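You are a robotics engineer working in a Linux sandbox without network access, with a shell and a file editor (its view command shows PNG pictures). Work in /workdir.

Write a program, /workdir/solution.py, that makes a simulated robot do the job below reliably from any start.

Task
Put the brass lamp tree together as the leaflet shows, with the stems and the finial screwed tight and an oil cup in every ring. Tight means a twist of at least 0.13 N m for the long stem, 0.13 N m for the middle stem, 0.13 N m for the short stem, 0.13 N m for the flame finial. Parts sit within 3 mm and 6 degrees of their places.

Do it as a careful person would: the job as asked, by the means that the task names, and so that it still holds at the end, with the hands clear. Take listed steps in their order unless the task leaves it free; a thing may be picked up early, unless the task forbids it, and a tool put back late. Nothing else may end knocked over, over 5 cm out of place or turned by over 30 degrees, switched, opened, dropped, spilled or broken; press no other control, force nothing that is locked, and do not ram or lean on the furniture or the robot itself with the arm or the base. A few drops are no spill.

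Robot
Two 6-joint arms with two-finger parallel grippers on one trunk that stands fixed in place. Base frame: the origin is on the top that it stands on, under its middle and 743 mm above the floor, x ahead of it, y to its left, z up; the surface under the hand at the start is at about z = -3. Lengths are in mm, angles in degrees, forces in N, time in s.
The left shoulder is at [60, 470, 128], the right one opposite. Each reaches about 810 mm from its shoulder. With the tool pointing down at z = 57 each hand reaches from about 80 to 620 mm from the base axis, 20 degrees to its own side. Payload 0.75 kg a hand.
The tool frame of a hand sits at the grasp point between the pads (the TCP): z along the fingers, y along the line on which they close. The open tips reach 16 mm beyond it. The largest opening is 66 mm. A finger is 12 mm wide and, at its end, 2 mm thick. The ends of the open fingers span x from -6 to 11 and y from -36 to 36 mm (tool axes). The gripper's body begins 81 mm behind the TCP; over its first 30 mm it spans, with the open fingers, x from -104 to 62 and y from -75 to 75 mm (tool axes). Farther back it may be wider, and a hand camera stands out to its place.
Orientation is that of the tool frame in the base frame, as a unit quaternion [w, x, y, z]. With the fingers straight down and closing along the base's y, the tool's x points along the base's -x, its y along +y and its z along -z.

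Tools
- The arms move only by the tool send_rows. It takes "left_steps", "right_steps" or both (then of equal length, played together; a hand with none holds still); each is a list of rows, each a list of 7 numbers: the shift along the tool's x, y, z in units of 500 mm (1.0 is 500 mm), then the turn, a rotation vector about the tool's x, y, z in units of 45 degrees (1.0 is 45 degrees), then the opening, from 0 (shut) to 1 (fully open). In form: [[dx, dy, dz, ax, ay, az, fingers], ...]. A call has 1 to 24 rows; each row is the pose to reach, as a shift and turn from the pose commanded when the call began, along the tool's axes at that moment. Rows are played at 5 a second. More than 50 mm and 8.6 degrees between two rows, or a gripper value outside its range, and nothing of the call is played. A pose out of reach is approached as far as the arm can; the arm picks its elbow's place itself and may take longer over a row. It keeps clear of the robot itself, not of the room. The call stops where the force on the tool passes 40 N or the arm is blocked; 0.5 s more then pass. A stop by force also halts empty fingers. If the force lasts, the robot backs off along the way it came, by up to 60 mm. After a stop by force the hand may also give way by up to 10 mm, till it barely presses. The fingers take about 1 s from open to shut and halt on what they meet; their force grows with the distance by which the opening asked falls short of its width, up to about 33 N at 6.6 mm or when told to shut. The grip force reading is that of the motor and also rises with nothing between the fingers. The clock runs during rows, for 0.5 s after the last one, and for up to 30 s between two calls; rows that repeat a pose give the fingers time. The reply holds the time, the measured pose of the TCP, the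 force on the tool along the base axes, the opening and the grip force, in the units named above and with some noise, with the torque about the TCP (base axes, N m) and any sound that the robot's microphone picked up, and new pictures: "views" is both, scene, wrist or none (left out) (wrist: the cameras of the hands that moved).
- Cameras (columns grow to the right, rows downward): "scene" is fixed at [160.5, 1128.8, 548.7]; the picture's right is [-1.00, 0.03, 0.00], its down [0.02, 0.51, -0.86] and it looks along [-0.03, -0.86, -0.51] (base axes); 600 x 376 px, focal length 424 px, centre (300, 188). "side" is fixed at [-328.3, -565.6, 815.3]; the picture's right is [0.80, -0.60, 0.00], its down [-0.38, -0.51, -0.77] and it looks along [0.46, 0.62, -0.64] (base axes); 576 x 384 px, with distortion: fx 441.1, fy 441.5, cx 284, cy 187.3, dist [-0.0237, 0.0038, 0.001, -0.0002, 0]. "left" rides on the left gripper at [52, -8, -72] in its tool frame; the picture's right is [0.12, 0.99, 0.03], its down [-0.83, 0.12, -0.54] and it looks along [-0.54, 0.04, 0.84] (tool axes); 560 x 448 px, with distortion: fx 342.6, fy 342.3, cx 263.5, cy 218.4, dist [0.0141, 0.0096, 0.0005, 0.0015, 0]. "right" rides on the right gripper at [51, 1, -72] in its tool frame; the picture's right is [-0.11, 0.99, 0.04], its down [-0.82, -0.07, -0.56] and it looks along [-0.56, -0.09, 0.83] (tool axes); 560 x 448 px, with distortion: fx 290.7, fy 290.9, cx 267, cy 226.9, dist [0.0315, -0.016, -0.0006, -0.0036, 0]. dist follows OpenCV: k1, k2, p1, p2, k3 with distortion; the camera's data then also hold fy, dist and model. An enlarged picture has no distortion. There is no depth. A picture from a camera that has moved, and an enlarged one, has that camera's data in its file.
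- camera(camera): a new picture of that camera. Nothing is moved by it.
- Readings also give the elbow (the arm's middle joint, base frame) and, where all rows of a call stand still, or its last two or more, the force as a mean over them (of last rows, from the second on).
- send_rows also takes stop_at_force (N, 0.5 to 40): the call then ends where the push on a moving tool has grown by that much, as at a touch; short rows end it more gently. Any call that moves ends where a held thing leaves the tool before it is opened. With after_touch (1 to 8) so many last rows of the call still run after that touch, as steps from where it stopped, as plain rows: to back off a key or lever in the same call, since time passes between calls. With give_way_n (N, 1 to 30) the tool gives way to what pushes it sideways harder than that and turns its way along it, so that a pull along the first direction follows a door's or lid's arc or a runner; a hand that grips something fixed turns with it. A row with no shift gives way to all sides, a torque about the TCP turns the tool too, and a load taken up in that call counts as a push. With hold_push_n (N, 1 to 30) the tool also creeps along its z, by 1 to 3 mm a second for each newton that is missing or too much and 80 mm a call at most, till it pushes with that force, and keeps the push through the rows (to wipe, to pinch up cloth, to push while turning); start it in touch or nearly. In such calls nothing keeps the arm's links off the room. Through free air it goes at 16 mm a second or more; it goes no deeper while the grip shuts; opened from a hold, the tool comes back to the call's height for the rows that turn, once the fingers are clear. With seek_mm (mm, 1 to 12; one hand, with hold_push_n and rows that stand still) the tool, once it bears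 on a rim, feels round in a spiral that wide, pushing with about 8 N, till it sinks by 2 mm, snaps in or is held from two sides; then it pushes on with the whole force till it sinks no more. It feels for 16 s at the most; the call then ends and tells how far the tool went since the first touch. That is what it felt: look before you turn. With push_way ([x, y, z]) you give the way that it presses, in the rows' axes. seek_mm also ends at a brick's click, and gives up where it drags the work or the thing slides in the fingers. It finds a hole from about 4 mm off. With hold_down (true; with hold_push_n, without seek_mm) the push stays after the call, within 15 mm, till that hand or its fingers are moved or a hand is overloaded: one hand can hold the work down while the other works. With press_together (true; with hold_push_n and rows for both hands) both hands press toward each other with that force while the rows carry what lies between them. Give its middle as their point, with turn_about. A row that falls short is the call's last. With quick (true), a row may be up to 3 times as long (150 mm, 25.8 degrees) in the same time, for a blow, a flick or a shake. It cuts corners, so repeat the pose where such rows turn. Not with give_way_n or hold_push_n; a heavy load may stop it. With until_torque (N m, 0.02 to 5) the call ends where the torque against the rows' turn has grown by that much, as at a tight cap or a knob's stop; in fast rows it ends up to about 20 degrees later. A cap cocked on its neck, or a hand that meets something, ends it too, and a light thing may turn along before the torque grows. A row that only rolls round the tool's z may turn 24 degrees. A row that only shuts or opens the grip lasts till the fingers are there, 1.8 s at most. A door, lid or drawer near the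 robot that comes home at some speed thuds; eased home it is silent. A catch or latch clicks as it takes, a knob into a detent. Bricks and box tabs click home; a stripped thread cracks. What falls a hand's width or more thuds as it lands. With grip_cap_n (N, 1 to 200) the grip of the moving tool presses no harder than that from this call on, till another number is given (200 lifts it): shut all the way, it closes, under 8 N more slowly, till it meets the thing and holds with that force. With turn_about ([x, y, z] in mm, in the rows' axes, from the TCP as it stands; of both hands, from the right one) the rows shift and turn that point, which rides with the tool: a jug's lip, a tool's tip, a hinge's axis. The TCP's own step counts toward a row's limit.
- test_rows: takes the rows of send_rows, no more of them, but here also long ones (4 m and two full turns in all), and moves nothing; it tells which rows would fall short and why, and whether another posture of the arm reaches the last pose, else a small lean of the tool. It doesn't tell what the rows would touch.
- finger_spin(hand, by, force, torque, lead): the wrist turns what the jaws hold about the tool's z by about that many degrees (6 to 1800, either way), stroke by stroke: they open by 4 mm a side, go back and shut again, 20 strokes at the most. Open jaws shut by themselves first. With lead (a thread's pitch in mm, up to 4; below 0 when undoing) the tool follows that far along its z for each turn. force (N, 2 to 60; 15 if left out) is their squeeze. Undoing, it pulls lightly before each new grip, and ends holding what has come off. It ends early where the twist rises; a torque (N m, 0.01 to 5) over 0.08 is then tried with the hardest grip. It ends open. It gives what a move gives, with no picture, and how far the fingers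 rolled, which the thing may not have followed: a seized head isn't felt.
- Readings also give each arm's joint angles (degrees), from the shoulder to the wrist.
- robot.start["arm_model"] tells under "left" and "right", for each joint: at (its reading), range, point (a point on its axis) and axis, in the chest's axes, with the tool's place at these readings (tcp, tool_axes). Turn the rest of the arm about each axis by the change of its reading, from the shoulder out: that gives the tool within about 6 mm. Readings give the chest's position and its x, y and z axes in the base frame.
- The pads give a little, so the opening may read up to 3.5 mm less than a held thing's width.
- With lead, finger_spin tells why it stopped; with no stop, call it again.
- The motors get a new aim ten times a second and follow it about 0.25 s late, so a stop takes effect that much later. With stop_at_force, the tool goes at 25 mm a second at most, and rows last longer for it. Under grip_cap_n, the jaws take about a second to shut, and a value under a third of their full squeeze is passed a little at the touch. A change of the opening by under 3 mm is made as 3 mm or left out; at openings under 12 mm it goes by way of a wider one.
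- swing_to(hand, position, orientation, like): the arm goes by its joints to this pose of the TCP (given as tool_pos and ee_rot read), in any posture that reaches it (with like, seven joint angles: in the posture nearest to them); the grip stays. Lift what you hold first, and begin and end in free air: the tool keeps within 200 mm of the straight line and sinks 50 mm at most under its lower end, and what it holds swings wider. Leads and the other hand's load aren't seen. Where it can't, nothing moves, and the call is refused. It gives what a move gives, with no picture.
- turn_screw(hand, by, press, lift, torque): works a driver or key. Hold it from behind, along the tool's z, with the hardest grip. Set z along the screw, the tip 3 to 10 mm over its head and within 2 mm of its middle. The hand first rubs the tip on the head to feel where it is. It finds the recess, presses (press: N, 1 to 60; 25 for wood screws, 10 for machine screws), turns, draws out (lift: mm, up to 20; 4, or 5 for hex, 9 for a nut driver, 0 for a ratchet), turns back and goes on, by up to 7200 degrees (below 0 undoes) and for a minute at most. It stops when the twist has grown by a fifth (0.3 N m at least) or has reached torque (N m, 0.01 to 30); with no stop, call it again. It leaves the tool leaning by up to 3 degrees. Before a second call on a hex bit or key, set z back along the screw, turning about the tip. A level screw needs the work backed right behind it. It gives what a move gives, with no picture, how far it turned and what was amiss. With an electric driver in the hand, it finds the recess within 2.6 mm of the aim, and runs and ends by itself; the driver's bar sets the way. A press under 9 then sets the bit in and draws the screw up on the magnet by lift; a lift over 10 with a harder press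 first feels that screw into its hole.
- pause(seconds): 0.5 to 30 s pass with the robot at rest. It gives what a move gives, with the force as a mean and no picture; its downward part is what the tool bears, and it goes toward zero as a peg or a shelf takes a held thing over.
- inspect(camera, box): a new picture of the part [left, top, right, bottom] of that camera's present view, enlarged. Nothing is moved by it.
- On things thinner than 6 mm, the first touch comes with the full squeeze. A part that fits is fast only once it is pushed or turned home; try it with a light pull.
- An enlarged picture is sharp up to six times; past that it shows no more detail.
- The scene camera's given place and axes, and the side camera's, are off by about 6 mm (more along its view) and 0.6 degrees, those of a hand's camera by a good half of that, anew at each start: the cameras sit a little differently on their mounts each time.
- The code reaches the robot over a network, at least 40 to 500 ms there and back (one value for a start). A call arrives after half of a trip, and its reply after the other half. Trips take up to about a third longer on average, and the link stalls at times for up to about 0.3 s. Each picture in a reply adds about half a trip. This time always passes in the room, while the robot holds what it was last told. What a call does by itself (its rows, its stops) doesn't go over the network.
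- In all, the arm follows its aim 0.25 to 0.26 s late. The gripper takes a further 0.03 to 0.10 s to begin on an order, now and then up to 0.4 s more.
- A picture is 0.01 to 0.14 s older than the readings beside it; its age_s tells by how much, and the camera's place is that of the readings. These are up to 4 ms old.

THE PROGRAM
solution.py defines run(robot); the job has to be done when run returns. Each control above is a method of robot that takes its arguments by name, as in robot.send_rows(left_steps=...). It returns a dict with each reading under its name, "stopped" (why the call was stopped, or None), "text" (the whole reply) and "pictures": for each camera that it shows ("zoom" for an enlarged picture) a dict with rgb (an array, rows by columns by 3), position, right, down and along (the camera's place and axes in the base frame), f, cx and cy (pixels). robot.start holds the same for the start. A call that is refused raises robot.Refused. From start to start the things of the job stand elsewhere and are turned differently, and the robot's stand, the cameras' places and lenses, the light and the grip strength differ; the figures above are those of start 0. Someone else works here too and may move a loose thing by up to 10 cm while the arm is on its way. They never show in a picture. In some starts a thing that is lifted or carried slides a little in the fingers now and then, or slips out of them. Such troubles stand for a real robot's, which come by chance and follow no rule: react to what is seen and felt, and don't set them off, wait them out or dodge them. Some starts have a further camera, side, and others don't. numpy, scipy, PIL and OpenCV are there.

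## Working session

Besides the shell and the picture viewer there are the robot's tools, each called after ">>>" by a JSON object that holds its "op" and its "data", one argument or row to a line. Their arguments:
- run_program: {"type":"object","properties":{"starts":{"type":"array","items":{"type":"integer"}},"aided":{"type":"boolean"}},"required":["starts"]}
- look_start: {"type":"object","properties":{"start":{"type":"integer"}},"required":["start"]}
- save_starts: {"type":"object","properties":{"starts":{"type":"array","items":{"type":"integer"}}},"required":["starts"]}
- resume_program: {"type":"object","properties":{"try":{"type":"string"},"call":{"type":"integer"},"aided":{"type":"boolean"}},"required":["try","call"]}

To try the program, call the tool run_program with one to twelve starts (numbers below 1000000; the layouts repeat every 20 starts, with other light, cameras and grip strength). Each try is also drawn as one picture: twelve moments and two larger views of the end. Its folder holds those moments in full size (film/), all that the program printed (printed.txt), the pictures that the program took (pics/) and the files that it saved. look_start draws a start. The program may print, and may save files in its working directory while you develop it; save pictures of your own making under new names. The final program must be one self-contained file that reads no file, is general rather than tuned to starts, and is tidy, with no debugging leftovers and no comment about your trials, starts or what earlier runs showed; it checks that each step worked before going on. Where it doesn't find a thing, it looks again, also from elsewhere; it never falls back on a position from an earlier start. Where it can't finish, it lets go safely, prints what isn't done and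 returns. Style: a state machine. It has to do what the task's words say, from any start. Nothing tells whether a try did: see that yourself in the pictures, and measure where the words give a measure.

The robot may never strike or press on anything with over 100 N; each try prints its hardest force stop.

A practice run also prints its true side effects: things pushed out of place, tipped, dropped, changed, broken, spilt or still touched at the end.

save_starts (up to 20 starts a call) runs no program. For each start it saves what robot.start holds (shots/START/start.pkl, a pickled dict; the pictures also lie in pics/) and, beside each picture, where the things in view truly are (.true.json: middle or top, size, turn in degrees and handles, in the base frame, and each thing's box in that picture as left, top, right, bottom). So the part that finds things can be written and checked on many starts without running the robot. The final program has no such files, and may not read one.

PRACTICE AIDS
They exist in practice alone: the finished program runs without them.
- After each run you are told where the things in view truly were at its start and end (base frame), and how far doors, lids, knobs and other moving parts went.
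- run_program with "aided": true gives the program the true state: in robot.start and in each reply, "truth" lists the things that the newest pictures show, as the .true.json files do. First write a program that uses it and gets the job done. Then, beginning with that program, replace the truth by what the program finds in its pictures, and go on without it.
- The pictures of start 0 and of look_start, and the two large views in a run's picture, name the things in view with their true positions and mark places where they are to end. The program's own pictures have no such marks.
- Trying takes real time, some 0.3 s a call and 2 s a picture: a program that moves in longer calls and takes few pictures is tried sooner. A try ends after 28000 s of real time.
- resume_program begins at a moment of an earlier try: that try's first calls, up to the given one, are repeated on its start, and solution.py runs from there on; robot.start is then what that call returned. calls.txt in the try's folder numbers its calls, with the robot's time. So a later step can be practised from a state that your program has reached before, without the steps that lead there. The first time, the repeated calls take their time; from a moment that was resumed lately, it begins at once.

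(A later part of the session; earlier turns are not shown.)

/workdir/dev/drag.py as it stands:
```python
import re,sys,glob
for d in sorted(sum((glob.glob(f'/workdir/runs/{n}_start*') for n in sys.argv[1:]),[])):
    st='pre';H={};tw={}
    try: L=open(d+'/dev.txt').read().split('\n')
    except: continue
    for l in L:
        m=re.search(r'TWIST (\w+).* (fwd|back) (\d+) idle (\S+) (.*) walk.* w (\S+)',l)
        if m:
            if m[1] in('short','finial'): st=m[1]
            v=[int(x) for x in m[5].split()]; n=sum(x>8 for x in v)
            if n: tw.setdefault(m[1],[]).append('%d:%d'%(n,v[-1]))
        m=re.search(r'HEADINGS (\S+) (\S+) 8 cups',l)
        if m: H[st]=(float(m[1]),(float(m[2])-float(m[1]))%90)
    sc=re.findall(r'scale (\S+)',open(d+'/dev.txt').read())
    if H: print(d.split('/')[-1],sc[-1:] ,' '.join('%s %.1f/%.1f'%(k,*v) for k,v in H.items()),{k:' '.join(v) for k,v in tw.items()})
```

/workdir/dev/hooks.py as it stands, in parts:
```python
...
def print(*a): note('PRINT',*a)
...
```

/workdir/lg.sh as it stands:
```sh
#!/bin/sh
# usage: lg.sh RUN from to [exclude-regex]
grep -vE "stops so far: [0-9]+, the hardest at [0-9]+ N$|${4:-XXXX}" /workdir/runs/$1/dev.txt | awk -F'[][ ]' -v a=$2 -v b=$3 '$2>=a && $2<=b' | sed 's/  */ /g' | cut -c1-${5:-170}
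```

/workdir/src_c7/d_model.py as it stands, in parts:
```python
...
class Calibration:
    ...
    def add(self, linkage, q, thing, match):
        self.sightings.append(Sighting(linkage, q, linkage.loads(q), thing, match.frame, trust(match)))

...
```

View /tmp/a.jpg

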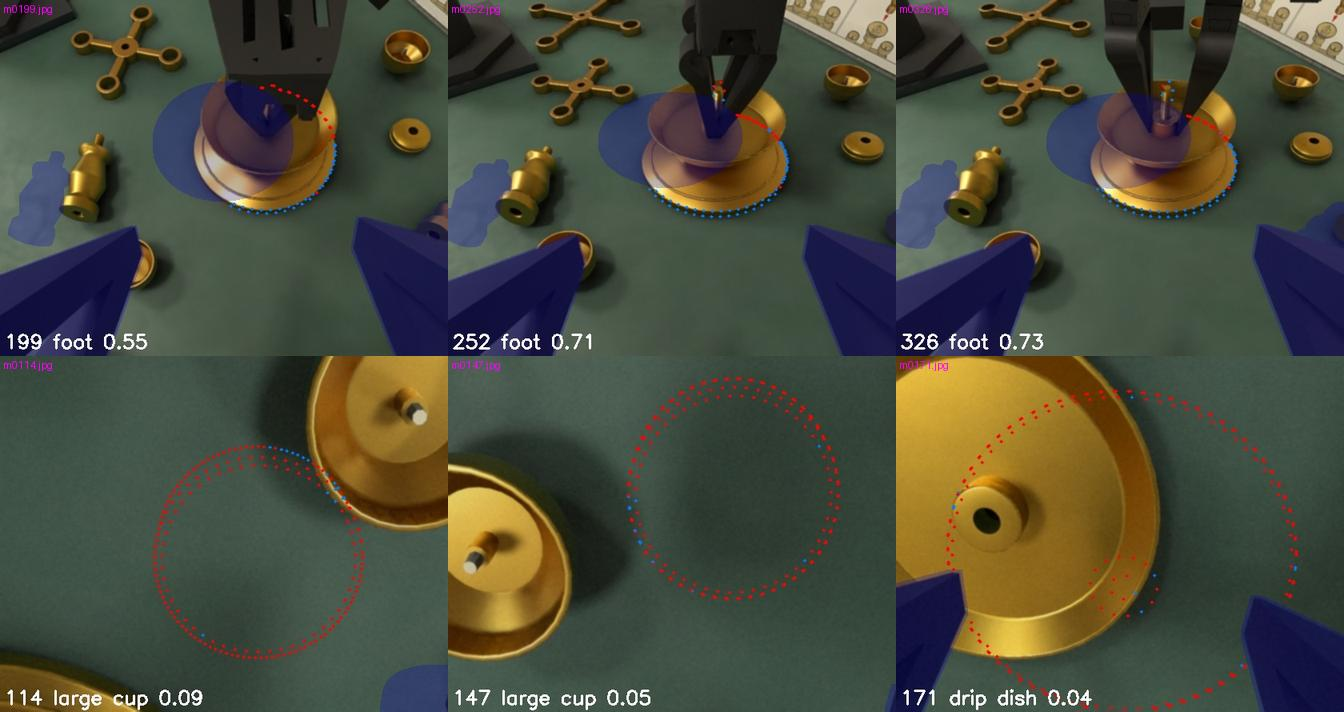

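```bash
cd /workdir && cat src/d_model.py; ./lg.sh 036_start157 0 104 "move " 150 | head -70
```

```text
# --------------------------------------------------------------------------------------
# The arms' geometry, and the errors in it that the pictures reveal
# --------------------------------------------------------------------------------------

LINKS = np.array([[0, 0, 0], [0, 0, 0], [59.5, 0, 299.95], [299.95, 0, 0], [0, 0, 0], [0, 0, 0]])
AXES = np.array([[0, 0, 1], [0, 1, 0], [0, 1, 0], [1, 0, 0], [0, 1, 0], [1, 0, 0]], float)
ZERO = np.array([0, 0, 90, 0, 0, 0])
HAND_LENGTH = 199.63
LIMITS = np.array([[-175, -104, 2, -175, -105, -175], [175, 70, 178, 175, 126, 175]], float)
MASSES = (1.0, 1.0, 0.8)    # at the elbow, at the wrist and half way along the hand

# How large the errors may be: joint offsets, give under load, shift and turn of the camera.
ERROR_SPREAD = np.array([1.5, 1, 1, 5, 2, 2.5, 1e-3, .2, .2, .7, .7, 1e-3, .4, .4, .5, .3, .3, .3])


class Linkage:
    """One arm. Joint angles q are those of the motors; the links truly stand a little off."""

    def __init__(self, side, start):
        self.side = side
        self.signs = np.array([-1, 1, 1, -1, 1, -1]) if side == "left" else np.ones(6)
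        self.shoulder = np.array([60.0, -470.0 * self.signs[0], 128.0])
        self.errors = np.zeros(len(ERROR_SPREAD))
        self.lens = View(start["pictures"][side])
        self.given_mount = inverse(self.read_tool(start)) @ self.lens.given
        self.mount, self.mount_quality = self.given_mount, 0.6
        self.width = start[side + "_grip_width"]
        self.check_mount(self.lens)
        shown = self.lens.image[self.lens.paint(placed(inverse(self.mount), fingers(self.width)))]
        self.balance = unit(FINGER_COLOUR) / unit(np.median(shown, axis=0))     # undoes the colour cast

    def check_mount(self, view):
        """Find where the camera truly sits from how the fingertips look in its picture."""
        tool, opening = inverse(self.given_mount), self.width
        tips = list(itertools.product((-14, 20), (-opening / 2 - 12, opening / 2 + 12), (-10, 30)))
        view.hidden = ~view.paint([apply(tool, tips)])
        match = fit(view, Part("fingers", fingers(opening), [], 0), tool, (30, 12, 5, 3), (3, 3, 4, .2, .2, .2))
        if match.quality > self.mount_quality:
            self.mount, self.mount_quality = inverse(match.frame), match.quality

    def read_tool(self, reply):
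        w, x, y, z = reply[self.side + "_ee_rot"]
        return pose(reply[self.side + "_tool_pos"], Rotation.from_quat([x, y, z, w]).as_matrix())

    def read_joints(self, reply):
        rough = np.delete(reply[self.side + "_joint angles"], 2) * self.signs
        return self.nearest(self.read_tool(reply), rough)

    def links(self, angles):
        """The frames of the six links and of the tool."""
        frames = [pose(self.shoulder)]
        for link, axis, angle in zip(LINKS, AXES, angles - ZERO):
            frames.append(frames[-1] @ pose(link, rot(axis * angle)))
        return np.array(frames[1:] + [frames[-1] @ pose([HAND_LENGTH, 0, 0], ry(90))])

    def pivots(self, frames):
        """A point on each joint's axis, and the axes."""
        return frames[:6, :3, 3], np.einsum("nij,nj->ni", frames[:6, :3, :3], AXES)

    def loads(self, q):
        """The moment of the arm's weight about each joint, in arbitrary units."""
        frames = self.links(q)
        origins, axes = self.pivots(frames)
        centres = np.array([origins[2], origins[3], (origins[3] + frames[6, :3, 3]) / 2])
        beyond = np.array(MASSES) * (np.arange(6)[:, None] < [2, 3, 6])
        lever = (beyond[..., None] * (centres - origins[:, None])).sum(axis=1)
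        return (lever[:, 0] * axes[:, 1] - lever[:, 1] * axes[:, 0]) / 540

    def bent(self, q):
        return q + self.errors[:6] + self.errors[6:12] * self.loads(q)

    def tool(self, q):
        return self.links(self.bent(q))[6]

    def eye(self):
        """The camera in the tool's frame."""
        return pose(self.errors[12:15], rot(self.errors[15:])) @ self.mount

    def postures(self, tool):
        """Angles of the ideal links that give this tool pose: one set for each bend of the wrist."""
        wrist = tool[:3, 3] - HAND_LENGTH * tool[:3, 2] - self.shoulder
        upper, fore, span = norm(LINKS[2]), norm(LINKS[3]), norm(wrist)
        if not 50 < span < upper + fore:
            return []
        crank = heading(LINKS[2, [2, 0]])
        rise = np.degrees(np.arccos((upper ** 2 + span ** 2 - fore ** 2) / (2 * upper * span)))
        bend = np.degrees(np.arccos((upper ** 2 + fore ** 2 - span ** 2) / (2 * upper * fore)))
        arm = [heading(wrist), angle_between(wrist, UP) - rise - crank, 180 - bend + crank]
        rest = (rz(arm[0]) @ ry(arm[1] + arm[2] - 90)).T @ tool[:3, :3] @ ry(-90)
        return [np.array(arm + [heading([-way * rest[2, 0], way * rest[1, 0]]),
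                                way * angle_between(rest[:, 0], AXES[3]),
                                heading(way * rest[0, [2, 1]])]) for way in (1, -1)]

    def nearest(self, tool, like):
        return min(self.postures(tool), key=lambda q: norm(q - like), default=like)

    def unbent(self, angles):
        q = angles - self.errors[:6]
        return q + angles - self.bent(q)


class Thing:
    """A loose part. On the table, place holds its x, y and heading; on anything else, perch is its frame."""

    def __init__(self, part, tilt, place, perch=None):
        self.part, self.tilt, self.place, self.perch = part, tilt, np.array(place, float), perch
        self.score = 1.0


def thing_at(part, frame, perched=False):
    """The thing that lies in this frame; on the table it settles into the nearest way of resting."""
    tilt = min(part.tilts, key=lambda angle: abs(angle - slant(frame)))
    if perched and not part.rings:
        tilt = slant(frame) if len(part.tilts) > 1 and 15 < slant(frame) < 165 else tilt
        frame = pose(frame[:3, 3], rz(heading(frame[:3, 2])) @ ry(slant(frame)))
    yaw = heading(frame[:3, 2] if tilt % 180 else frame[:3, 0])
    return Thing(part, tilt, [*frame[:2, 3], yaw], frame.copy() if perched else None)


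Sighting = collections.namedtuple("Sighting", "linkage q loads thing frame information")


def mismatch(part, expected, seen):
    """Shift and turn from one frame to another; a round part's spin does not count."""
    if part.rings:
        turn = rotvec(seen[:3, :3] @ expected[:3, :3].T)
    else:
        turn = np.degrees(np.cross(expected[:3, 2], seen[:3, 2]))
    return np.concatenate([seen[:3, 3] - expected[:3, 3], turn])


def trust(match):
    """The weight of a match, allowing for what the edges themselves cannot tell."""
    sight = match.frame[:3, 3]
    doubt = np.diag([0.1 + 0.001 * norm(sight)] * 3 + [0.25] * 3) ** 2
    doubt[:3, :3] += np.outer(sight, sight) * 0.003 ** 2
    return np.linalg.inv(doubt + np.linalg.inv(match.information / 3 + np.eye(6) * 1e-4))


class Calibration:
    """Adjusts the arms' errors, the table's height, the kit's size and the things' places."""

    def __init__(self, linkages):
        self.linkages = linkages
        self.table, self.scale = -4.0, 0.96
        self.sightings = []
        self.start = self.values()
        self.spread = np.concatenate([ERROR_SPREAD, ERROR_SPREAD, [6.0, 0.06]])

    def values(self):
        return np.concatenate([arm.errors for arm in self.linkages] + [[self.table, self.scale]])

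    def frame_of(self, thing):
        if thing.perch is not None:
            return thing.perch
        x, y, yaw = thing.place
        turn = rz(yaw) @ ry(thing.tilt)
        return pose([x, y, self.table - self.scale * (thing.part.points @ turn[2]).min()], turn)

    def to_camera(self, camera, frame):
        """Where a part of nominal size would have to be to look the same."""
        return stretched(inverse(camera) @ frame, 1 / self.scale)

    def add(self, linkage, q, thing, match):
        self.sightings.append(Sighting(linkage, q, linkage.loads(q), thing, match.frame, trust(match)))

    def linearise(self, sighting):
        """What is left unexplained of a sighting, and its slopes by the values and the place."""
        arm, thing = sighting.linkage, sighting.thing
        frames = arm.links(sighting.q + arm.errors[:6] + arm.errors[6:12] * sighting.loads)
        camera, frame = frames[6] @ arm.eye(), self.frame_of(thing)
        expected, back = self.to_camera(camera, frame), camera[:3, :3].T
        origins, axes = arm.pivots(frames)
        origins, axes = np.vstack([origins, [frames[6, :3, 3]] * 3]), np.vstack([axes, frames[6, :3, :3].T])
        turns = -np.vstack([back @ np.radians(np.cross(axes, frame[:3, 3] - origins)).T / self.scale,
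                            back @ axes.T])
        shift = np.eye(6, 3) @ back / self.scale
        own = np.hstack([turns[:, :6], turns[:, :6] * sighting.loads, -shift @ axes[6:].T, turns[:, 6:]])
        by_scale = shift @ (camera[:3, 3] - [*thing.place[:2], self.table]) / self.scale
        by_values = np.column_stack([own * (arm is other) for other in self.linkages] + [shift[:, 2], by_scale])
        by_yaw = mismatch(thing.part, expected, nudged(expected, np.concatenate([[0, 0, 0], back[:, 2]])))
        return mismatch(thing.part, expected, sighting.frame), by_values, np.column_stack([shift[:, :2], by_yaw])

    def adjust(self, widths=(40, 6, 4)):
        things = list(dict.fromkeys(sighting.thing for sighting in self.sightings))
        size = len(self.spread)
        for width in widths:
            normal = np.diag(np.concatenate([self.spread ** -2, np.full(3 * len(things), 1e-4)]))
            pull = np.concatenate([(self.start - self.values()) / self.spread ** 2, np.zeros(3 * len(things))])
            for sighting in self.sightings:
                left, by_values, by_place = self.linearise(sighting)
                slopes = np.hstack([by_values, by_place])
                weight = sighting.information / (1 + left @ sighting.information @ left / width ** 2)
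                used = np.r_[:size, size + 3 * things.index(sighting.thing) + np.arange(3)]
                normal[np.ix_(used, used)] += slopes.T @ weight @ slopes
                pull[used] += slopes.T @ weight @ left
            change = np.linalg.solve(normal, pull)
            for arm, step in zip(self.linkages, change[:size - 2].reshape(2, -1)):
                arm.errors += step
            self.table, self.scale = self.table + change[size - 2], self.scale + change[size - 1]
            for thing, step in zip(things, change[size:].reshape(-1, 3)):
                thing.place += step


[0 t0] STATE survey
[7 t13] identify foot 0 [260.8 97.5 73. ] 0.70 0.90
[8 t13] identify large cross 0 [232.7 412.9 33.5] 0.79 0.86
[9 t13] identify small cross 0 [185.5 269.1 44.7] 0.83 0.86
[10 t13] identify middle stem 94.70 [298.5 -25.3 14.2] 0.71 0.75
[11 t13] identify collar 0 [347. 58.7 13.9] 0.97 0.99
[12 t13] identify long stem 93.70 [ 67.9 124.6 52.4] 0.75 0.81
[13 t13] identify finial 115 [ 342.4 -104.1 215.1] 0.78 0.85
[14 t13] identify large cup 0 [86.8 68.4 9.1] 0.68 0.70
[17 t19] identify small cross 0 [182.4 271.2 42.6] 0.75 0.78
[18 t19] identify large cup 0 [382.2 120.2 -72.3] 0.90 0.92
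[19 t19] identify small cup 0 [385. 258.3 84.2] 0.91 0.95
[20 t19] identify finial 85.60 [ 321.9 -110.2 214.8] 0.83 0.89
[23 t24] identify foot 0 [215.1 123.9 35.8] 0.91 0.92
[24 t24] identify large cup 0 [76.6 77.1 -8.8] 0.80 0.81
[27 t29] identify foot 0 [226.6 121.1 -66.9] 0.95 0.95
[28 t29] identify small cross 0 [179.7 282.7 41.5] 0.87 0.91
[31 t34] identify large cross 0 [261.8 430.4 30.9] 0.29 0.44
[31 t34] identify long stem 93.70 [224.9 441.5 -48.4] 0.05 0.25
[31 t34] identify middle stem 0 [296.8 463.8 30.3] 0.37 0.68
[32 t34] identify small cross 0 [179. 277.2 41.2] 0.82 0.88
[33 t34] identify small cup 0 [337.7 624.4 65.3] 0.95 0.97
[36 t41] identify foot 0 [233.8 121.1 44.7] 0.94 0.96
[37 t41] identify small cup 0 [382.4 253. 50.1] 0.85 0.89
[41 t45] identify large cross 0 [248. 438.5 30.1] 0.81 0.85
[42 t45] identify small cross 0 [182.4 290.1 42.1] 0.79 0.82
[45 t50] identify large cross 0 [248.6 438. 30.4] 0.84 0.93
[46 t50] identify small cup 0 [339.2 620.9 -2.9] 0.90 0.94
[49 t57] identify short stem 96.80 [119.8 654.2 195.3] 0.74 0.83
[53 t66] identify drip dish 0 [118.6 -37.6 24.3] 0.90 0.96
[54 t66] identify crown dish 0 [ 112.6 -330.5 -29.1] 0.94 0.95
[55 t66] identify middle stem 94.70 [313.9 -34.6 8.6] 0.76 0.82
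[56 t66] identify large cup 0 [ 93.7 -176.6 9.3] 0.78 0.80
[57 t66] identify small cup 0 [ 199.7 -255. 47.1] 0.88 0.91
[58 t66] identify finial 85.60 [ 357.4 -120.5 207.7] 0.86 0.89
[59 t66] identify small cup 0 [ 456.2 -226.3 -27.9] 0.93 0.95
[62 t73] identify foot 0 [262.8 91.3 -40.8] 0.93 0.95
[63 t73] identify middle stem 94.70 [309.9 -36.5 6.5] 0.78 0.82
[64 t73] identify crown dish 0 [ 102. -331.4 25.7] 0.93 0.96
[65 t73] identify collar 0 [371.2 43. -59.8] 0.88 0.89
[66 t73] identify large cup 0 [ 209.8 -338.5 38.6] 0.85 0.87
[70 t84] identify small cup 0 [ 207.3 -247.6 -22.1] 0.97 0.99
[71 t84] identify large cup 0 [ 98.4 -167.3 -3.6] 0.84 0.85
[72 t84] identify long stem 93.70 [ 99.6 130.1 52.9] 0.89 0.92
[73 t84] identify large cup 0 [118. 75.7 81.8] 0.89 0.91
[76 t91] identify drip dish 0 [148.5 -65.9 -63.2] 0.96 0.97
[77 t91] identify crown dish 0 [ 106.9 -326.5 -56.9] 0.91 0.93
[81 t101] identify foot 0 [552.6 -87.8 8.3] 0.12 0.23
[81 t101] identify drip dish 0 [542. -78.4 16.8] 0.23 0.33
[81 t101] identify long stem 0 [ 586.5 -105.4 27.8] 0.05 0.20
[82 t101] identify drip dish 0 [ 495.4 -534.7 -37.4] 0.37 0.41
[83 t101] identify large cup 0 [ 211.9 -333.8 -59.6] 0.93 0.95
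[84 t101] identify finial 85.60 [ 363.5 -118.2 205.9] 0.86 0.88
[87 t107] identify drip dish 0 [ 679.1 -357.3 -6.6] 0.42 0.58
[88 t107] identify drip dish 0 [ 460.6 -527.1 -49.3] 0.47 0.59
[89 t107] identify small cup 0 [ 455.8 -224.3 -84. ] 0.92 0.96
[90 t107] identify finial 85.60 [ 363.4 -120.9 200.3] 0.89 0.92
[94 t118] identify drip dish 0 [ 466. -494.2 -81. ] 0.48 0.61
[95 t118] identify crown dish 0 [ 103. -322.9 -43.2] 0.95 1.00
[96 t118] identify large cup 0 [ 210.5 -330.6 -48. ] 0.76 0.77
[99 t122] identify drip dish 0 [ 491.8 -499.7 25.8] 0.30 0.36
[100 t122] identify crown dish 0 [ 104. -323. -64.4] 0.89 0.93
[101 t122] identify large cup 0 [ 211.8 -330. -81. ] 0.82 0.84
[104 t128] identify long stem 93.70 [ 442.4 -487.6 -61.2] 0.17 0.34
[104 t128] identify long stem 93.70 [ 449.8 -483.1 -64. ] 0.15 0.21
[104 t128] identify finial 85.60 [ 423.3 -511.4 -47. ] 0.02 0.17
[104 t128] STATE search
[104 t128] STATE choose_site
```

```bash
cd /workdir && cat dev/off.py; cat dev/hooks.py | head -120; cat dev/e17.py dev/e20.py
```

```text
import sys,pickle,os,glob,re
sys.path.insert(0,'/workdir')
from solution import *
import solution as S
S.note=lambda *a:None
class Fake:
    def __init__(s,n): s.start=pickle.load(open(f'/workdir/shots/{n%20}/start.pkl','rb')); s.s0=s.start
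    def pause(s,**k): return s.s0
    def camera(s,camera): return s.s0
def load(run,call=None):
    n=int(run.split('start')[1]); f=f'/workdir/runs/{run}/ck_{call:04d}.txt' if call else sorted(glob.glob(f'/workdir/runs/{run}/ck_*.txt'))[0]
    w=unpack(Fake(n),eval(open(f).read()))
    for a in w.arms: a.q=a.aim=a.solve(pose([230,a.shoulder[1]*1.1,290],DOWN))
    return w
from builtins import print
import json
from PIL import Image
def raw(run,name):
    f=glob.glob(f'/workdir/runs/{run}/pics/{name}.json')[0]; p=json.load(open(f)); p['rgb']=np.array(Image.open(f[:-4]+'png').convert('RGB')); return p
def world_of(run,call=None):
    w=load(run,call)
    for a in w.arms:
        a.lens=View(raw(run,'000_'+a.side)); shown=a.lens.image[a.lens.paint(placed(inverse(a.mount),fingers(66)))]; a.balance=unit(FINGER_COLOUR)/unit(np.median(shown,axis=0))
    return w
import functools
@functools.cache
def names(run):
    P=sorted((os.path.basename(f)[:-5] for f in glob.glob(f'/workdir/runs/{run}/pics/*.json') if '/000_' not in f),key=lambda n:int(n.split('_')[0]))
    return dict(zip([int(l.split()[0]) for l in open(f'/workdir/runs/{run}/calls.txt') if 'camera' in l or 'inspect' in l],P))
def view_of(run,call,a,width=66):
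    v=View(raw(run,names(run)[call]),a.balance); v.q=a.nearest(v.given@inverse(a.mount),np.array([0,0,90,0,90,0.]))
    v.hidden=v.paint(placed(inverse(a.eye()),fingers(width)),int(v.focal[0]/150)); return v
def lines(run): return [(int(re.match(r'\[(\d+)',l).group(1)),l.split('] ',1)[1].strip()) for l in open(f'/workdir/runs/{run}/dev.txt') if l[0]=='[']
BY={p.name:p for p in KIT}
import re, pickle, time, traceback, builtins
np.set_printoptions(precision=1,suppress=True,linewidth=200)
_LOG=[]; _N=[0]; _CLOCK=[0]; _REC=[]
def note(*a):
    line=f'[{_N[0]} t{_CLOCK[0]:.0f}] '+' '.join(f'{x:.2f}' if isinstance(x,float) else str(x) for x in a)
    with open('dev.txt','a') as f: f.write(line+'\n')
class Spy:
    def __init__(s,robot): s.r=robot; s.start=robot.start; s.Refused=robot.Refused
    def __getattr__(s,n):
        def f(**k):
            _N[0]+=1
            try: r=getattr(s.r,n)(**k)
            except s.Refused as e: note('REFUSED',n,e); raise
            _CLOCK[0]=r.get('clock',_CLOCK[0]); s.last=r
            extra=[l for l in r['text'].split('\n') if l.strip() and not re.match(r'(stops so far|clock|left_|right_|chest|(left|right) joints allow|[\d.]+ times)',l)]
            if n not in('camera','inspect') and (r['stopped'] or len(extra)>1 or (extra and not re.fullmatch(r'.{0,12}rows?.{0,22}',extra[0]))): note('TEXT',n,' | '.join(extra)[:420])
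            return r
        return f
def overlay(view,part,frame,text=''):
    im=np.ascontiguousarray(view.image[...,::-1]).clip(0,255).astype(np.uint8).copy()
    im[view.hidden]=im[view.hidden]*0.75+np.array([50,0,0])
    P,uv,n,o=contour(view,part,frame,120)
    if len(P):
        r,off,st=view.edges(uv,n,o==0,2); ok=np.isin(np.arange(len(uv)),r[abs(off)<1.3])
        for p,g in zip(uv,ok): cv2.circle(im,tuple(np.rint(p*8).astype(int)),11,(255,120,0) if g else (0,0,255),-1,cv2.LINE_AA,3)
    cv2.putText(im,text,(5,im.shape[0]-10),0,0.8,(255,255,255),2)
    return im
def hook(cls,name):
    def deco(g):
        f=getattr(cls,name); setattr(cls,name,lambda *a,**k:g(f,*a,**k))
    return deco
@hook(World,'identify')
def _(f,s,view,camera,mask):
    r=f(s,view,camera,mask)
    if r[1]:
        cv2.imwrite(f'i{_N[0]:04d}.jpg',overlay(view,r[1].part,r[2].frame,f'{_N[0]} {r[1].part.name} {r[0]:.2f}')); note('identify',r[1].part.name,r[1].tilt,r[1].place,float(r[0]),r[2].quality)
    return r
@hook(World,'match')
def _(f,s,arm,part,frame,distance,*a,**k):
    view,m=f(s,arm,part,frame,distance,*a,**k)
    cv2.imwrite(f'm{_N[0]:04d}.jpg',overlay(view,part,m.frame,f'{_N[0]} {part.name} {m.quality:.2f}'))
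    note('match',arm.side,part.name,m.quality,'at',frame[:3,3],'off',mismatch(part,frame,arm.camera(view)@stretched(m.frame,s.scale)))
    _REC.append((_N[0],part.name,s.to_camera(arm.camera(view),frame),m.frame,m.quality,distance,np.packbits(view.hidden)))
    return view,m
_CU=[None]
@hook(World,'close_up')
def _(f,s,*a): _CU[0]=f(s,*a); return _CU[0]
@hook(World,'hunt')
def _(f,s,arm,part,point):
    g=globals(); B=g['best_of']; got=[]
    g['best_of']=lambda r,n:(got.append(B(r,n)[0]),B(r,n))[1]
    try: r=f(s,arm,part,point)
    finally: g['best_of']=B
    v=_CU[0]; sc,fr=got[-1]; F=arm.camera(v)@stretched(fr,s.scale)
    cv2.imwrite(f'm{_N[0]:04d}.jpg',overlay(v,part,fr,f'{_N[0]} HUNT {part.name} {sc:.2f}')); note('hunt',part.name,float(sc),'near',np.array(point),'at',F[:3,3],'slant %.0f'%slant(F))
    return r
@hook(Arm,'follow')
def _(f,s,path,*a,**k):
    goal=s.tool(path[-1]); r=f(s,path,*a,**k); L=s.robot.last
    note('  move',s.side[0],len(path),goal[:3,3],'err',s.here()[:3,3]-goal[:3,3],'dq',np.array2string(s.q-path[-1],precision=2),'F',L[s.side+'_contact_force'],'w',s.width)
    return r
def pack(w):
    def th(t): return (t.part.name,t.tilt,t.place.tolist())
    T=list(dict.fromkeys(w.things+[s.thing for s in w.sightings]))
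    return dict(n=_N[0],arms=[(a.errors.tolist(),a.mount.tolist(),a.way.tolist(),float(a.opening),a.load and (a.load.part.name,a.load.frame.tolist())) for a in w.arms],table=float(w.table),scale=float(w.scale),T=[th(t) for t in T],things=len(w.things),
      sightings=[(w.arms.index(s.linkage),s.q.tolist(),T.index(s.thing),s.frame.tolist(),s.information.tolist()) for s in w.sightings],lamp=[(l.part.name,l.frame.tolist()) for l in w.lamp],heights=w.heights.astype(int).tolist(),site=None if w.site is None else list(map(float,w.site)))
def checkpoint(w,tag):
    open(f'ck_{_N[0]:04d}.txt','w').write(repr(pack(w))); note('CHECKPOINT',tag)
def unpack(robot,d):
    BY={p.name:p for p in KIT}; robot.start=dict(robot.pause(seconds=0.5)); robot.start['pictures']={h:robot.camera(camera=h)['pictures'][h] for h in ('left','right')}; _N[0]+=d['n']
    w=World(robot)
    for a,(e,m,way,o,l) in zip(w.arms,d['arms']): a.errors[:]=e; a.mount=np.array(m); a.mount_quality=1; a.way=np.array(way); a.opening=o; a.load=l and Load(BY[l[0]],np.array(l[1]))
    w.table,w.scale=d['table'],d['scale']; T=[Thing(BY[n],t,p) for n,t,p in d['T']]; w.things=T[:d['things']]
    w.sightings=[Sighting(w.arms[a],np.array(q),w.arms[a].loads(np.array(q)),T[t],np.array(f),np.array(i)) for a,q,t,f,i in d['sightings']]
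    w.lamp=[Load(BY[n],np.array(f)) for n,f in d['lamp']]; w.heights=np.array(d['heights'],float)
    w.site=np.array(d.get('site') or [270,110.])
    return w
def draw_map(w,name):
    im=cv2.resize((255-w.heights*(GROUND[...,0]>-999)).astype(np.uint8),None,fx=10,fy=10,interpolation=cv2.INTER_NEAREST); im=cv2.cvtColor(im,cv2.COLOR_GRAY2BGR)
    for x,y,r,lo,hi in posts(w.pieces_of(w.known())): cv2.circle(im,(int((y+1010)/2),int((x+250)/2)),int(r/2),(0,140,220),1)
    for p in w.doubts: cv2.circle(im,(int((p[1]+1010)/2),int((p[0]+250)/2)),2,(0,0,255),-1)
    cv2.imwrite(name,im[::-1,::-1])
@hook(Hand,'check_load')
def _(f,s):
    old=s.arm.load.frame; f(s); l=s.arm.load; note('  in hand',apply(l.frame,GRIPS[l.part][0]*s.world.scale*UP),'axis',l.frame[:3,2]*57.3,'w',s.arm.width)
    d=mismatch(l.part,old,l.frame)
    if norm(d[:3])>3 or norm(d[3:])>4: note('SLID',l.part.name,d)
@hook(Hand,'clasp')
def _(f,s,m):
    w=s.world; note('PICK',s.arm.side,m.thing.part.name,m.thing.tilt,m.thing.place,'cost',float(m.cost),'leans %.0f %.0f'%tuple(angle_between((x@m.grasp)[:3,2],-UP) for x in (w.frame_of(m.thing),m.target)),'to',m.target[:3,3],'FINAL' if m.final else ''); return f(s,m)
@hook(Hand,'line_up')
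def _(f,s,*a):
    s.arm.T=f(s,*a); s.arm.rise=a[1]; return s.arm.T
@hook(Arm,'press')
def _(f,s,p,*a):
    g=lambda:(apply(s.here(),p)-s.T[:3,3]); b=g(); f(s,p,*a); note('PRESS',s.load.part.name,'rise %.1f'%s.rise,b,'->',g(),'F',s.robot.last[s.side+'_contact_force'])
def truth(hand):
    if 'truth' not in hand.arm.robot.r.start: return ''
    r=hand.arm.robot.camera(camera='scene'); s=hand.world.site
    T=r['truth']; T=T['things'] if isinstance(T,dict) else T
    return ' '.join('%s:%d'%(t['name'][0]+t['name'].split()[-1][:3],t['yaw']) for t in sorted(T,key=lambda t:t['centre'][2]) if norm(np.array(t['centre'][:2])-s)<15 and 'dish' not in t['name'] and 'col' not in t['name'])
_TW=[]
@hook(Arm,'roll')
def _(f,s,*a): f(s,*a); _TW.append(s.twist)
@hook(Hand,'twist')
def _(f,s):
    _TW.clear(); p=s.arm.here(); angle=1
    try: r=f(s)
    finally:
        b=np.median(s.idle_twists); note('TWIST',s.world.lamp[-1].part.name,'back' if angle<0 else 'fwd',len(_TW),'idle %.2f'%b,*[round((t*np.sign(angle)-b)*100) for t in _TW[-12:]],'walk',(inverse(p)@s.arm.here())[:3,3],'w',s.arm.width,truth(s))
    return r
@hook(Hand,'regrip')
def _(f,s,*a):
    r=f(s,*a); note('REGRIP h',float(r),'w',s.arm.width); return r
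@hook(Hand,'catch_thread')
def _(f,s,*a):
    r=f(s,*a); note('CAUGHT',r); return r
for _n in ('survey','search','choose_site','clear_way','recover','finish','tighten','check','inspect','stagger','loosen','resume_screwing','drag'):
    @hook(Job,_n)
    def _(f,s,_n=_n):
_T0=time.time()
@hook(Job,'recover')
def _(f,s):
    n=open('dev.txt').read().count('not found')
    if n>1 or s.visits[s.recover,len(s.world.lamp)]>4 or _N[0]>2200: return s.finish
    return f(s)
def main(robot):
    j=Job(robot); w=j.world; j.survey(); j.search(); j.choose_site()
    for k in range(4):
        t=[t for t in w.things if t.part is MIDDLE_STEM][0]
        if not t.tilt: break
        try: j.move=Errand(w,t).towards(spun(pose([*w.site,140]),20)); j.pick(); j.put_down()
        except Trouble as e: print('Trouble',e); j.recover(); j.search()
```

```bash
cd /workdir && cat > dev/link.py <<'E'
import glob,numpy as np,collections
seen=set()
rows=[]
for d in sorted(glob.glob('/workdir/runs/0[23]*_start*')):
    fs=sorted(glob.glob(d+'/ck_*.txt'))
    n=int(d.split('start')[1])
    if not fs or n in seen: continue
    seen.add(n)
    c=eval(open(fs[0]).read())
    by=collections.defaultdict(set)
    for a,q,t,f,i in c['sightings']: by[t].add(a)
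    sh=[c['T'][t][0] for t in by if len(by[t])==2]
    rows.append((n%20,n,sum('cup' not in s for s in sh),sum('cup' in s for s in sh),len(c['T'])-18,round(c['arms'][0][0][0],1),round(c['arms'][1][0][0],1)))
print(' | '.join('%d:%d u%d c%d x%d w %.1f %.1f'%r for r in sorted(rows)))
E
python3 dev/link.py
```

```text
0:0 u1 c2 x0 w 1.3 0.6 | 0:100 u2 c2 x1 w 1.2 0.6 | 0:120 u1 c1 x0 w 1.3 0.5 | 1:1 u1 c0 x1 w 1.8 -1.4 | 1:101 u2 c1 x2 w 1.7 -1.2 | 1:121 u2 c0 x1 w 1.8 -1.3 | 2:102 u4 c0 x0 w -0.4 -2.1 | 2:122 u2 c1 x0 w -0.3 -2.2 | 2:142 u4 c1 x1 w -0.4 -2.1 | 3:3 u2 c3 x0 w -0.1 -0.2 | 3:103 u1 c2 x0 w 0.0 -0.1 | 3:143 u2 c1 x1 w 0.0 -0.2 | 4:104 u3 c2 x1 w -0.1 -0.5 | 4:124 u1 c2 x1 w -0.1 -0.5 | 5:5 u1 c0 x1 w 0.5 -2.0 | 5:105 u1 c0 x5 w 0.5 -2.2 | 5:145 u1 c0 x2 w 0.9 -2.2 | 6:106 u2 c1 x1 w 0.1 0.9 | 6:126 u2 c0 x0 w 0.3 1.0 | 7:107 u4 c1 x0 w 0.2 0.5 | 7:127 u4 c0 x0 w 0.2 0.5 | 7:147 u2 c0 x2 w 0.1 0.6 | 8:108 u1 c1 x2 w 3.4 -0.1 | 8:128 u1 c0 x1 w 3.0 -0.2 | 8:148 u2 c1 x1 w 3.1 0.0 | 9:109 u2 c0 x0 w -0.3 0.3 | 9:129 u3 c0 x0 w -0.3 0.2 | 9:149 u2 c1 x1 w -0.3 0.1 | 10:110 u2 c0 x2 w 0.7 -0.6 | 10:130 u2 c1 x0 w 0.5 -0.2 | 10:150 u2 c0 x1 w 0.6 0.0 | 11:111 u2 c2 x1 w 0.4 -0.8 | 11:131 u2 c2 x0 w 0.4 -0.7 | 12:12 u2 c0 x0 w -1.7 -1.2 | 12:112 u1 c0 x4 w -1.7 -1.3 | 12:132 u2 c1 x1 w -1.6 -1.3 | 13:113 u1 c1 x2 w 0.4 0.2 | 13:133 u1 c1 x1 w 0.2 0.3 | 13:153 u3 c0 x0 w 0.1 0.3 | 14:14 u3 c0 x0 w -0.2 0.4 | 14:114 u3 c1 x3 w 0.1 0.6 | 14:134 u2 c0 x0 w -0.2 0.4 | 14:154 u3 c0 x0 w -0.1 0.4 | 15:115 u1 c0 x5 w 1.0 0.4 | 15:135 u2 c2 x0 w 1.0 0.4 | 16:116 u2 c1 x5 w -0.1 0.4 | 16:156 u2 c1 x1 w -0.1 0.3 | 17:117 u3 c0 x4 w 1.5 2.4 | 17:137 u0 c0 x7 w -3.1 1.3 | 17:157 u0 c0 x7 w -1.3 -0.0 | 18:118 u3 c1 x2 w -1.7 -1.5 | 18:158 u4 c0 x0 w -1.8 -1.6 | 19:119 u3 c0 x2 w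 -1.4 0.7 | 19:139 u5 c0 x0 w -1.4 0.7
```

```bash
cd /workdir && cp -r src src_c8 && cat dev/ed.py && ./lg.sh 036_start153 405 445 "identify" 230; ./lg.sh 036_start153 1140 1185 "identify|move" 200
```

```text
def edit(p,*pairs):
    p='/workdir/'+p; s=open(p).read()
    for a,b in pairs:
        assert s.count(a)==1,(p,a,s.count(a)); s=s.replace(a,b)
    open(p,'w').write(s)
def span(p,a,b,new):
    p='/workdir/'+p; s=open(p).read(); i=s.index(a); j=s.index(b,i+1) if b else len(s); open(p,'w').write(s[:i]+new+s[j:])
[408 t559] TWIST long stem fwd 5 idle 0.13 -3 8 1 19 35 walk [-0.2 -0.7 -0.3] w 28.40 
[411 t561] match left long stem 0.91 at [266. 126.8 60.3] off [-0.2 4. -0.8 0.3 -0.3 0. ]
[412 t563] move l 1 [265.7 130.7 130.8] err [0.4 0.1 0.3] dq [ 0.05 -0.04 0. 0.03 -0.04 -0.11] F [-5.5, 7.6, -2.0] w 43.50
[413 t564] REGRIP h -0.78 w 28.40
[417 t568] TWIST long stem fwd 4 idle 0.13 22 1 15 31 walk [1.5 0.5 0. ] w 28.40 
[420 t571] match left long stem 0.91 at [266. 126.8 60.3] off [-0.2 4.3 -1. 0.3 -0.2 0. ]
[421 t573] move l 1 [265.7 130.9 130.6] err [-0.3 1.8 1.1] dq [ 0.06 -0.26 0.13 0.07 0.29 -0.86] F [5.4, -10.4, 0.2] w 43.50
[422 t574] move l 1 [265.7 131. 131.7] err [ 0.8 -0.8 -0.5] dq [-0. 0.03 0.05 0.08 -0.38 0.05] F [1.4, -2.6, 0.9] w 43.50
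[423 t575] move l 1 [265.6 131. 131.2] err [ 0.5 -0.4 0. ] dq [ 0.01 -0.02 0.03 0.04 -0.21 0. ] F [2.3, -3.6, 0.5] w 43.50
[424 t577] REGRIP h -0.98 w 28.40
[426 t579] TWIST long stem fwd 2 idle 0.13 12 31 walk [-0. 0.1 -0.1] w 28.40 
[428 t582] move l 4 [265.2 130.9 181.3] err [-2. 0.8 -1.6] dq [-0.1 -0.16 0.52 -0.18 -0.16 0.95] F [1.7, -0.2, -5.3] w 44.40
[429 t584] STATE check
[430 t584] match left long stem 0.92 at [266. 126.8 60.3] off [-0.5 3.9 -1. 0.1 -0.1 0. ]
[430 t584] CHECKPOINT ON 4 long stem
[430 t584] PICK left large cross 0 [267.2 488. -6.4] cost 8.04 leans 0 0 to [266. 126.8 127. ] FINAL
[431 t588] move l 1 [265. 490.8 62.7] err [-1.3 -0.4 2. ] dq [-0.2 -0.37 -0.15 0.16 0.76 -0.34] F [7.6, -1.2, -0.3] w 66.10
[432 t588] match left large cross 0.92 at [267.2 488. -4.7] off [-0.3 0.5 0. -0.2 0. 0. ]
[433 t590] move l 3 [264.7 491.2 28.7] err [0.8 0.4 0.3] dq [-0.18 -0.05 -0.03 0.37 -0.17 -0.54] F [1.5, -0.1, 4.1] w 44.90
[434 t592] TEXT send_rows stopped in row 7 (left hand): the force on the tool passed its limit at 40 N (the readings are from after the stop); the commanded pose is now the measured one
[434 t592] PRINT Trouble: the left arm was stopped: stopped in row 7 (left hand): the force on the tool passed its limit at 40 N (the readings are from after the stop); the commanded pose is now the measured one
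[434 t592] STATE recover
[436 t596] move l 4 [267.5 491.9 71.5] err [0.5 0.3 1.2] dq [ 0.04 -0.21 -0.09 0.02 0.06 -0.12] F [0.6, 0.1, -5.6] w 60.90
[437 t597] STATE search
[437 t597] PICK left large cross 0 [267.1 488.3 -6.4] cost 6.37 leans 0 0 to [266. 126.8 127. ] FINAL
[438 t602] move l 1 [269.8 490.5 62.7] err [ 1.2 -1.2 -0.5] dq [-0.26 0.11 0.01 -0.13 -0.38 -0.01] F [-0.5, -0.3, 3.5] w 65.80
[439 t602] match left large cross 0.05 at [267.1 488.3 -4.7] off [ 4.9 -4.1 1.4 -0.9 -0.2 -0.4]
[439 t602] PRINT Trouble: the large cross is not where it was
[439 t602] STATE recover
[439 t602] STATE search
[440 t606] move l 1 [279.6 476.9 224.3] err [-0.4 1.7 -0.1] dq [ 0.42 0.05 -0.04 0.04 0.17 0.69] F [0.5, -0.7, -5.3] w 65.80
[442 t606] PICK left large cross 0 [289.2 539.4 -6.6] cost 9.83 leans 0 0 to [266. 126.8 127. ] FINAL
[444 t615] move l 1 [291.4 536.7 62.7] err [-0.1 -1.2 0.9] dq [-0.27 -0.36 0.14 -0.01 -0.04 -0.29] F [3.1, -0.6, 2.7] w 65.80
[445 t615] match left large cross 0.95 at [289.2 539.4 -4.7] off [ 0.5 0.7 0.5 -0.1 0. -0.1]
[1142 t1651] match left finial 1.00 at [159.6 -19.1 37. ] off [-0.9 0.6 1. 0.2 -0.2 -0. ]
[1142 t1651] in hand [ 1.3 -0.2 -5.2] axis [ -0.3 -0.5 -57.3] w 20.60
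[1145 t1658] match left finial 0.98 at [280.1 135.5 292.2] off [ 0.4 0.2 -0.4 -0.1 -0. 0. ]
[1145 t1658] in hand [ 1.3 -0.2 -5.1] axis [ -0.3 -0.4 -57.3] w 20.60
[1146 t1658] match left crown dish 0.78 at [264.4 129.8 240.2] off [ 0.7 -0.1 1.2 -0.2 0.2 0. ]
[1147 t1658] match left crown dish 0.72 at [265.1 129.7 241.4] off [-0.2 -0.1 0.1 -0.2 -0.1 0. ]
[1157 t1675] PRESS finial rise 15.1 [ 0.6 -0.5 16.1] -> [-0.6 -0. 9.4] F [-4.4, 5.9, 4.4]
[1161 t1685] CAUGHT True
[1165 t1690] match left finial 0.46 at [264.9 129.7 251.6] off [ 0.4 3.2 5.8 -1. -0.2 0. ]
[1165 t1690] PRINT Trouble: the finial is not on its stud
[1165 t1690] STATE recover
[1170 t1699] match left finial 0.97 at [264.9 129.7 251.6] off [ 0.1 0.2 7.7 0.5 -1.4 0. ]
[1170 t1699] STATE inspect
[1173 t1702] match left finial 0.99 at [264.9 129.7 251.6] off [ 0. -1. 6.2 -1.7 0.7 0. ]
[1174 t1702] match left large cup 0.84 at [185.4 152.8 131.3] off [-0.4 1.2 -3.6 0.6 0.4 -0. ]
[1175 t1702] match left large cup 0.98 at [345.2 105.1 130.9] off [ 1.2 0.8 -2.3 0.3 -0.2 0. ]
[1176 t1702] match left large cup 0.93 at [289.1 208.7 130.8] off [ 0.4 1.4 -2.4 0.2 0.6 -0. ]
[1177 t1702] match left large cup 0.98 at [241.5 49.1 131.7] off [ 0.1 -0.1 -3.8 0.3 0.2 -0. ]
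[1178 t1702] match left small cup 0.89 at [240.4 175.1 195.2] off [-0.1 0.9 -1.2 0.1 0.3 -0. ]
[1179 t1702] match left small cup 0.99 at [290. 83.1 195. ] off [ 0.3 0.8 -1.2 0.2 0.4 -0. ]
[1180 t1702] match left small cup 0.98 at [219.2 104.3 196.2] off [-0.2 0.8 -2.7 0.5 0.3 -0. ]
[1181 t1702] match left small cup 0.98 at [311.2 153.9 195.1] off [-0. 0.9 -0.4 0.2 0.5 -0. ]
[1181 t1702] HEADINGS 73.39 28.39 8 cups 
[1181 t1702] STATE search
[1181 t1702] STATE resume_screwing
[1185 t1712] match left finial 0.94 at [265.2 129.1 251.6] off [-0.2 0.7 7.1 -0.6 -0.1 0. ]
```

```bash
cd /workdir && cat dev/slips.py; python3 dev/slips.py 036 | cut -c1-220; python3 dev/drag.py 036 | cut -c1-200
```

```text
import re,sys,glob
import numpy as np
V=lambda s:np.array([float(x) for x in s.split()])
for d in sorted(glob.glob('/workdir/runs/0*_start*')):
    if d.split('/')[-1]<(sys.argv[1:] or ['0'])[0]: continue
    try: L=open(d+'/dev.txt').read().split('\n')
    except: continue
    n=0
    for i,l in enumerate(L):
        if ' PICK ' in l: p=l; n+=1
        if 'TEXT' in l and 'left the tool' in l:
            try:
                m=re.search(r'PICK \w+ (.*?) (\S+) \[(.*?)\].*leans (\d+) (\d+)',p)
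                mv=[x for x in L[i:] if '  move' in x][0]; at=V(re.search(r'move . \d \[(.*?)\]',mv)[1])
                nx=[re.search(r'PICK \w+ (.*?) (\S+) \[(.*?)\]',x) for x in L[i:] if ' PICK ' in x and m[1] in x][:4]
                nx=min(nx[:4 if 'cup' in m[1] else 1],key=lambda x:np.linalg.norm(V(x[3])[:2]-at[:2]),default=None)
                print(d.split('/')[-1][:3],d[-3:],'#%d'%n,l.split()[0][1:],m[1],m[2],'from',V(m[3])[:2].round(),'leans',m[4],m[5],re.search(r'row \d+',l)[0],'backoff',at.round(),'->',nx and (nx[2],V(nx[3])[:2].round().tolist()),*[x.split('heard:')[1] for x in L[i:i+5] if 'heard' in x])
            except Exception as e: pass
036 142 #12 563 large cup 0 from [391.  30.] leans 20 20 row 8 backoff [394.  47. 118.] -> ('0', [392.0, 31.0])
036 142 #15 624 middle stem 94.70 from [ 365. -321.] leans 35 60 row 9 backoff [ 321. -326.  155.] -> ('94.70', [450.0, -185.0])
036 142 #21 929 small cup 0 from [306. 433.] leans 20 20 row 7 backoff [291. 442. 113.] -> ('0', [304.0, 431.0])
036 145 #4 194 long stem 93.70 from [ 200. -200.] leans 45 49 row 13 backoff [ 216. -203.  177.] -> ('93.70', [240.0, -286.0])
036 145 #28 1196 crown dish 0 from [  99. -101.] leans 10 10 row 8 backoff [100. -95. 116.] -> ('0', [100.0, -102.0])
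036 145 #30 1233 finial 85.60 from [502. 274.] leans 35 51 row 8 backoff [540. 323. 104.] -> ('115', [554.0, 260.0])
036 145 #32 1271 finial 85.60 from [540. 320.] leans 40 46 row 7 backoff [528. 387.  92.] -> ('0', [544.0, 310.0])
036 148 #10 517 large cup 0 from [ 310. -236.] leans 10 10 row 6 backoff [ 282. -106.  184.] -> ('0', [311.0, -155.0])
036 148 #11 540 large cup 0 from [ 311. -155.] leans 10 10 row 14 backoff [191.  10. 249.] -> ('64.82', [175.0, 52.0])
036 148 #12 568 large cup 0 from [ 253. -456.] leans 10 10 row 8 backoff [ 245. -460.  123.] -> ('52.59', [260.0, -470.0])
036 148 #22 959 small cup 0 from [ 358. -269.] leans 40 40 row 7 backoff [ 362. -229.  103.] -> ('0', [357.0, -268.0])
036 149 #7 258 long stem 0 from [ 480. -239.] leans 0 0 row 8 backoff [ 481. -240.  162.] -> ('93.70', [439.0, -288.0])
036 149 #24 1102 crown dish 0 from [ 405. -418.] leans 0 0 row 13 backoff [ 344. -315.  330.] -> ('0', [355.0, -321.0])  thud | stopped in row 13 (right hand): the held thing left the tool; the commanded pose is now the 
036 158 #2 134 drip dish 0 from [193. 304.] leans 0 0 row 8 backoff [192. 309. 108.] -> ('0', [189.0, 306.0])
036 158 #14 738 small cross 0 from [222. -32.] leans 0 0 row 7 backoff [226. -33. 103.] -> ('0', [222.0, -29.0])
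036 158 #18 843 small cup 0 from [ 444. -284.] leans 40 40 row 8 backoff [ 416. -265.  108.] -> ('0', [445.0, -287.0])
036_start142 ['98.15'] pre 25.8/48.1 short 25.3/47.8 finial 24.6/47.2 {'long': '4:30 1:28 3:47 1:42 3:27', 'middle': '3:34 3:39', 'short': '2:28 1:24', 'finial': '2:24 2:29'}
036_start143 ['87.81'] pre 35.2/47.0 short 32.2/46.8 finial 31.5/45.8 {'long': '6:31 6:27 3:35 1:28 1:29', 'middle': '10:20 6:24', 'short': '5:24 3:27 5:24 3:27', 'finial': '3:26 1:23'}
036_start145 ['99.78'] pre 50.4/48.8 short 50.4/47.7 finial 50.1/46.7 {'long': '1:2 2:29 1:29 1:39', 'middle': '2:48 4:25', 'short': '3:29 1:33', 'finial': '4:25 2:26'}
036_start147 ['97.97'] pre 51.4/48.5 short 51.3/47.6 finial 51.1/46.5 {'long': '3:29 1:46 1:34', 'middle': '4:35 1:40', 'short': '3:26 1:31', 'finial': '3:29 4:27'}
036_start148 ['94.61'] pre 52.7/48.6 short 51.8/46.4 finial 51.3/45.4 {'long': '3:46 1:34 1:34', 'middle': '2:36 1:38', 'short': '8:31 1:29', 'finial': '4:26 5:28'}
036_start149 ['98.82'] pre 39.4/48.5 short 38.8/47.9 finial 38.2/47.2 {'long': '1:11 1:27 1:31 1:32', 'middle': '4:27 2:39', 'short': '3:24 1:24', 'finial': '4:26 1:28'}
036_start150 ['97.55'] pre 56.6/47.3 short 55.9/45.8 finial 54.6/44.6 {'long': '2:28 5:45 1:36 1:36', 'middle': '2:16 7:30 2:36', 'short': '2:31 1:26', 'finial': '5:23 3:25'}
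036_start153 ['98.87'] pre 74.7/47.3 short 73.4/45.0 finial 72.5/44.3 {'long': '6:31 3:30 2:35 3:31 2:31', 'middle': '9:26 4:40', 'short': '7:29 1:28', 'finial': '3:25 1:28'}
036_start154 ['96.48'] pre 89.6/47.4 short 89.5/45.8 finial 89.6/45.2 {'long': '3:27 1:28 1:26 6:48 1:35 1:43 1:34', 'middle': '4:40 1:41', 'short': '2:30 1:35', 'finial': '3:25 1:24'}
036_start156 ['99.94'] short 87.3/46.6 finial 87.1/45.7 {'long': '4:29 1:45 2:34 2:27 3:40', 'middle': '6:33 1:38', 'short': '2:23 1:25', 'finial': '6:24 1:27'}
036_start158 ['90.12'] pre 27.6/47.0 short 26.4/45.7 finial 25.2/44.3 {'long': '3:26 6:26 1:32 3:39', 'middle': '12:25 3:35', 'short': '5:26 1:29', 'finial': '6:23 1:23'}
```

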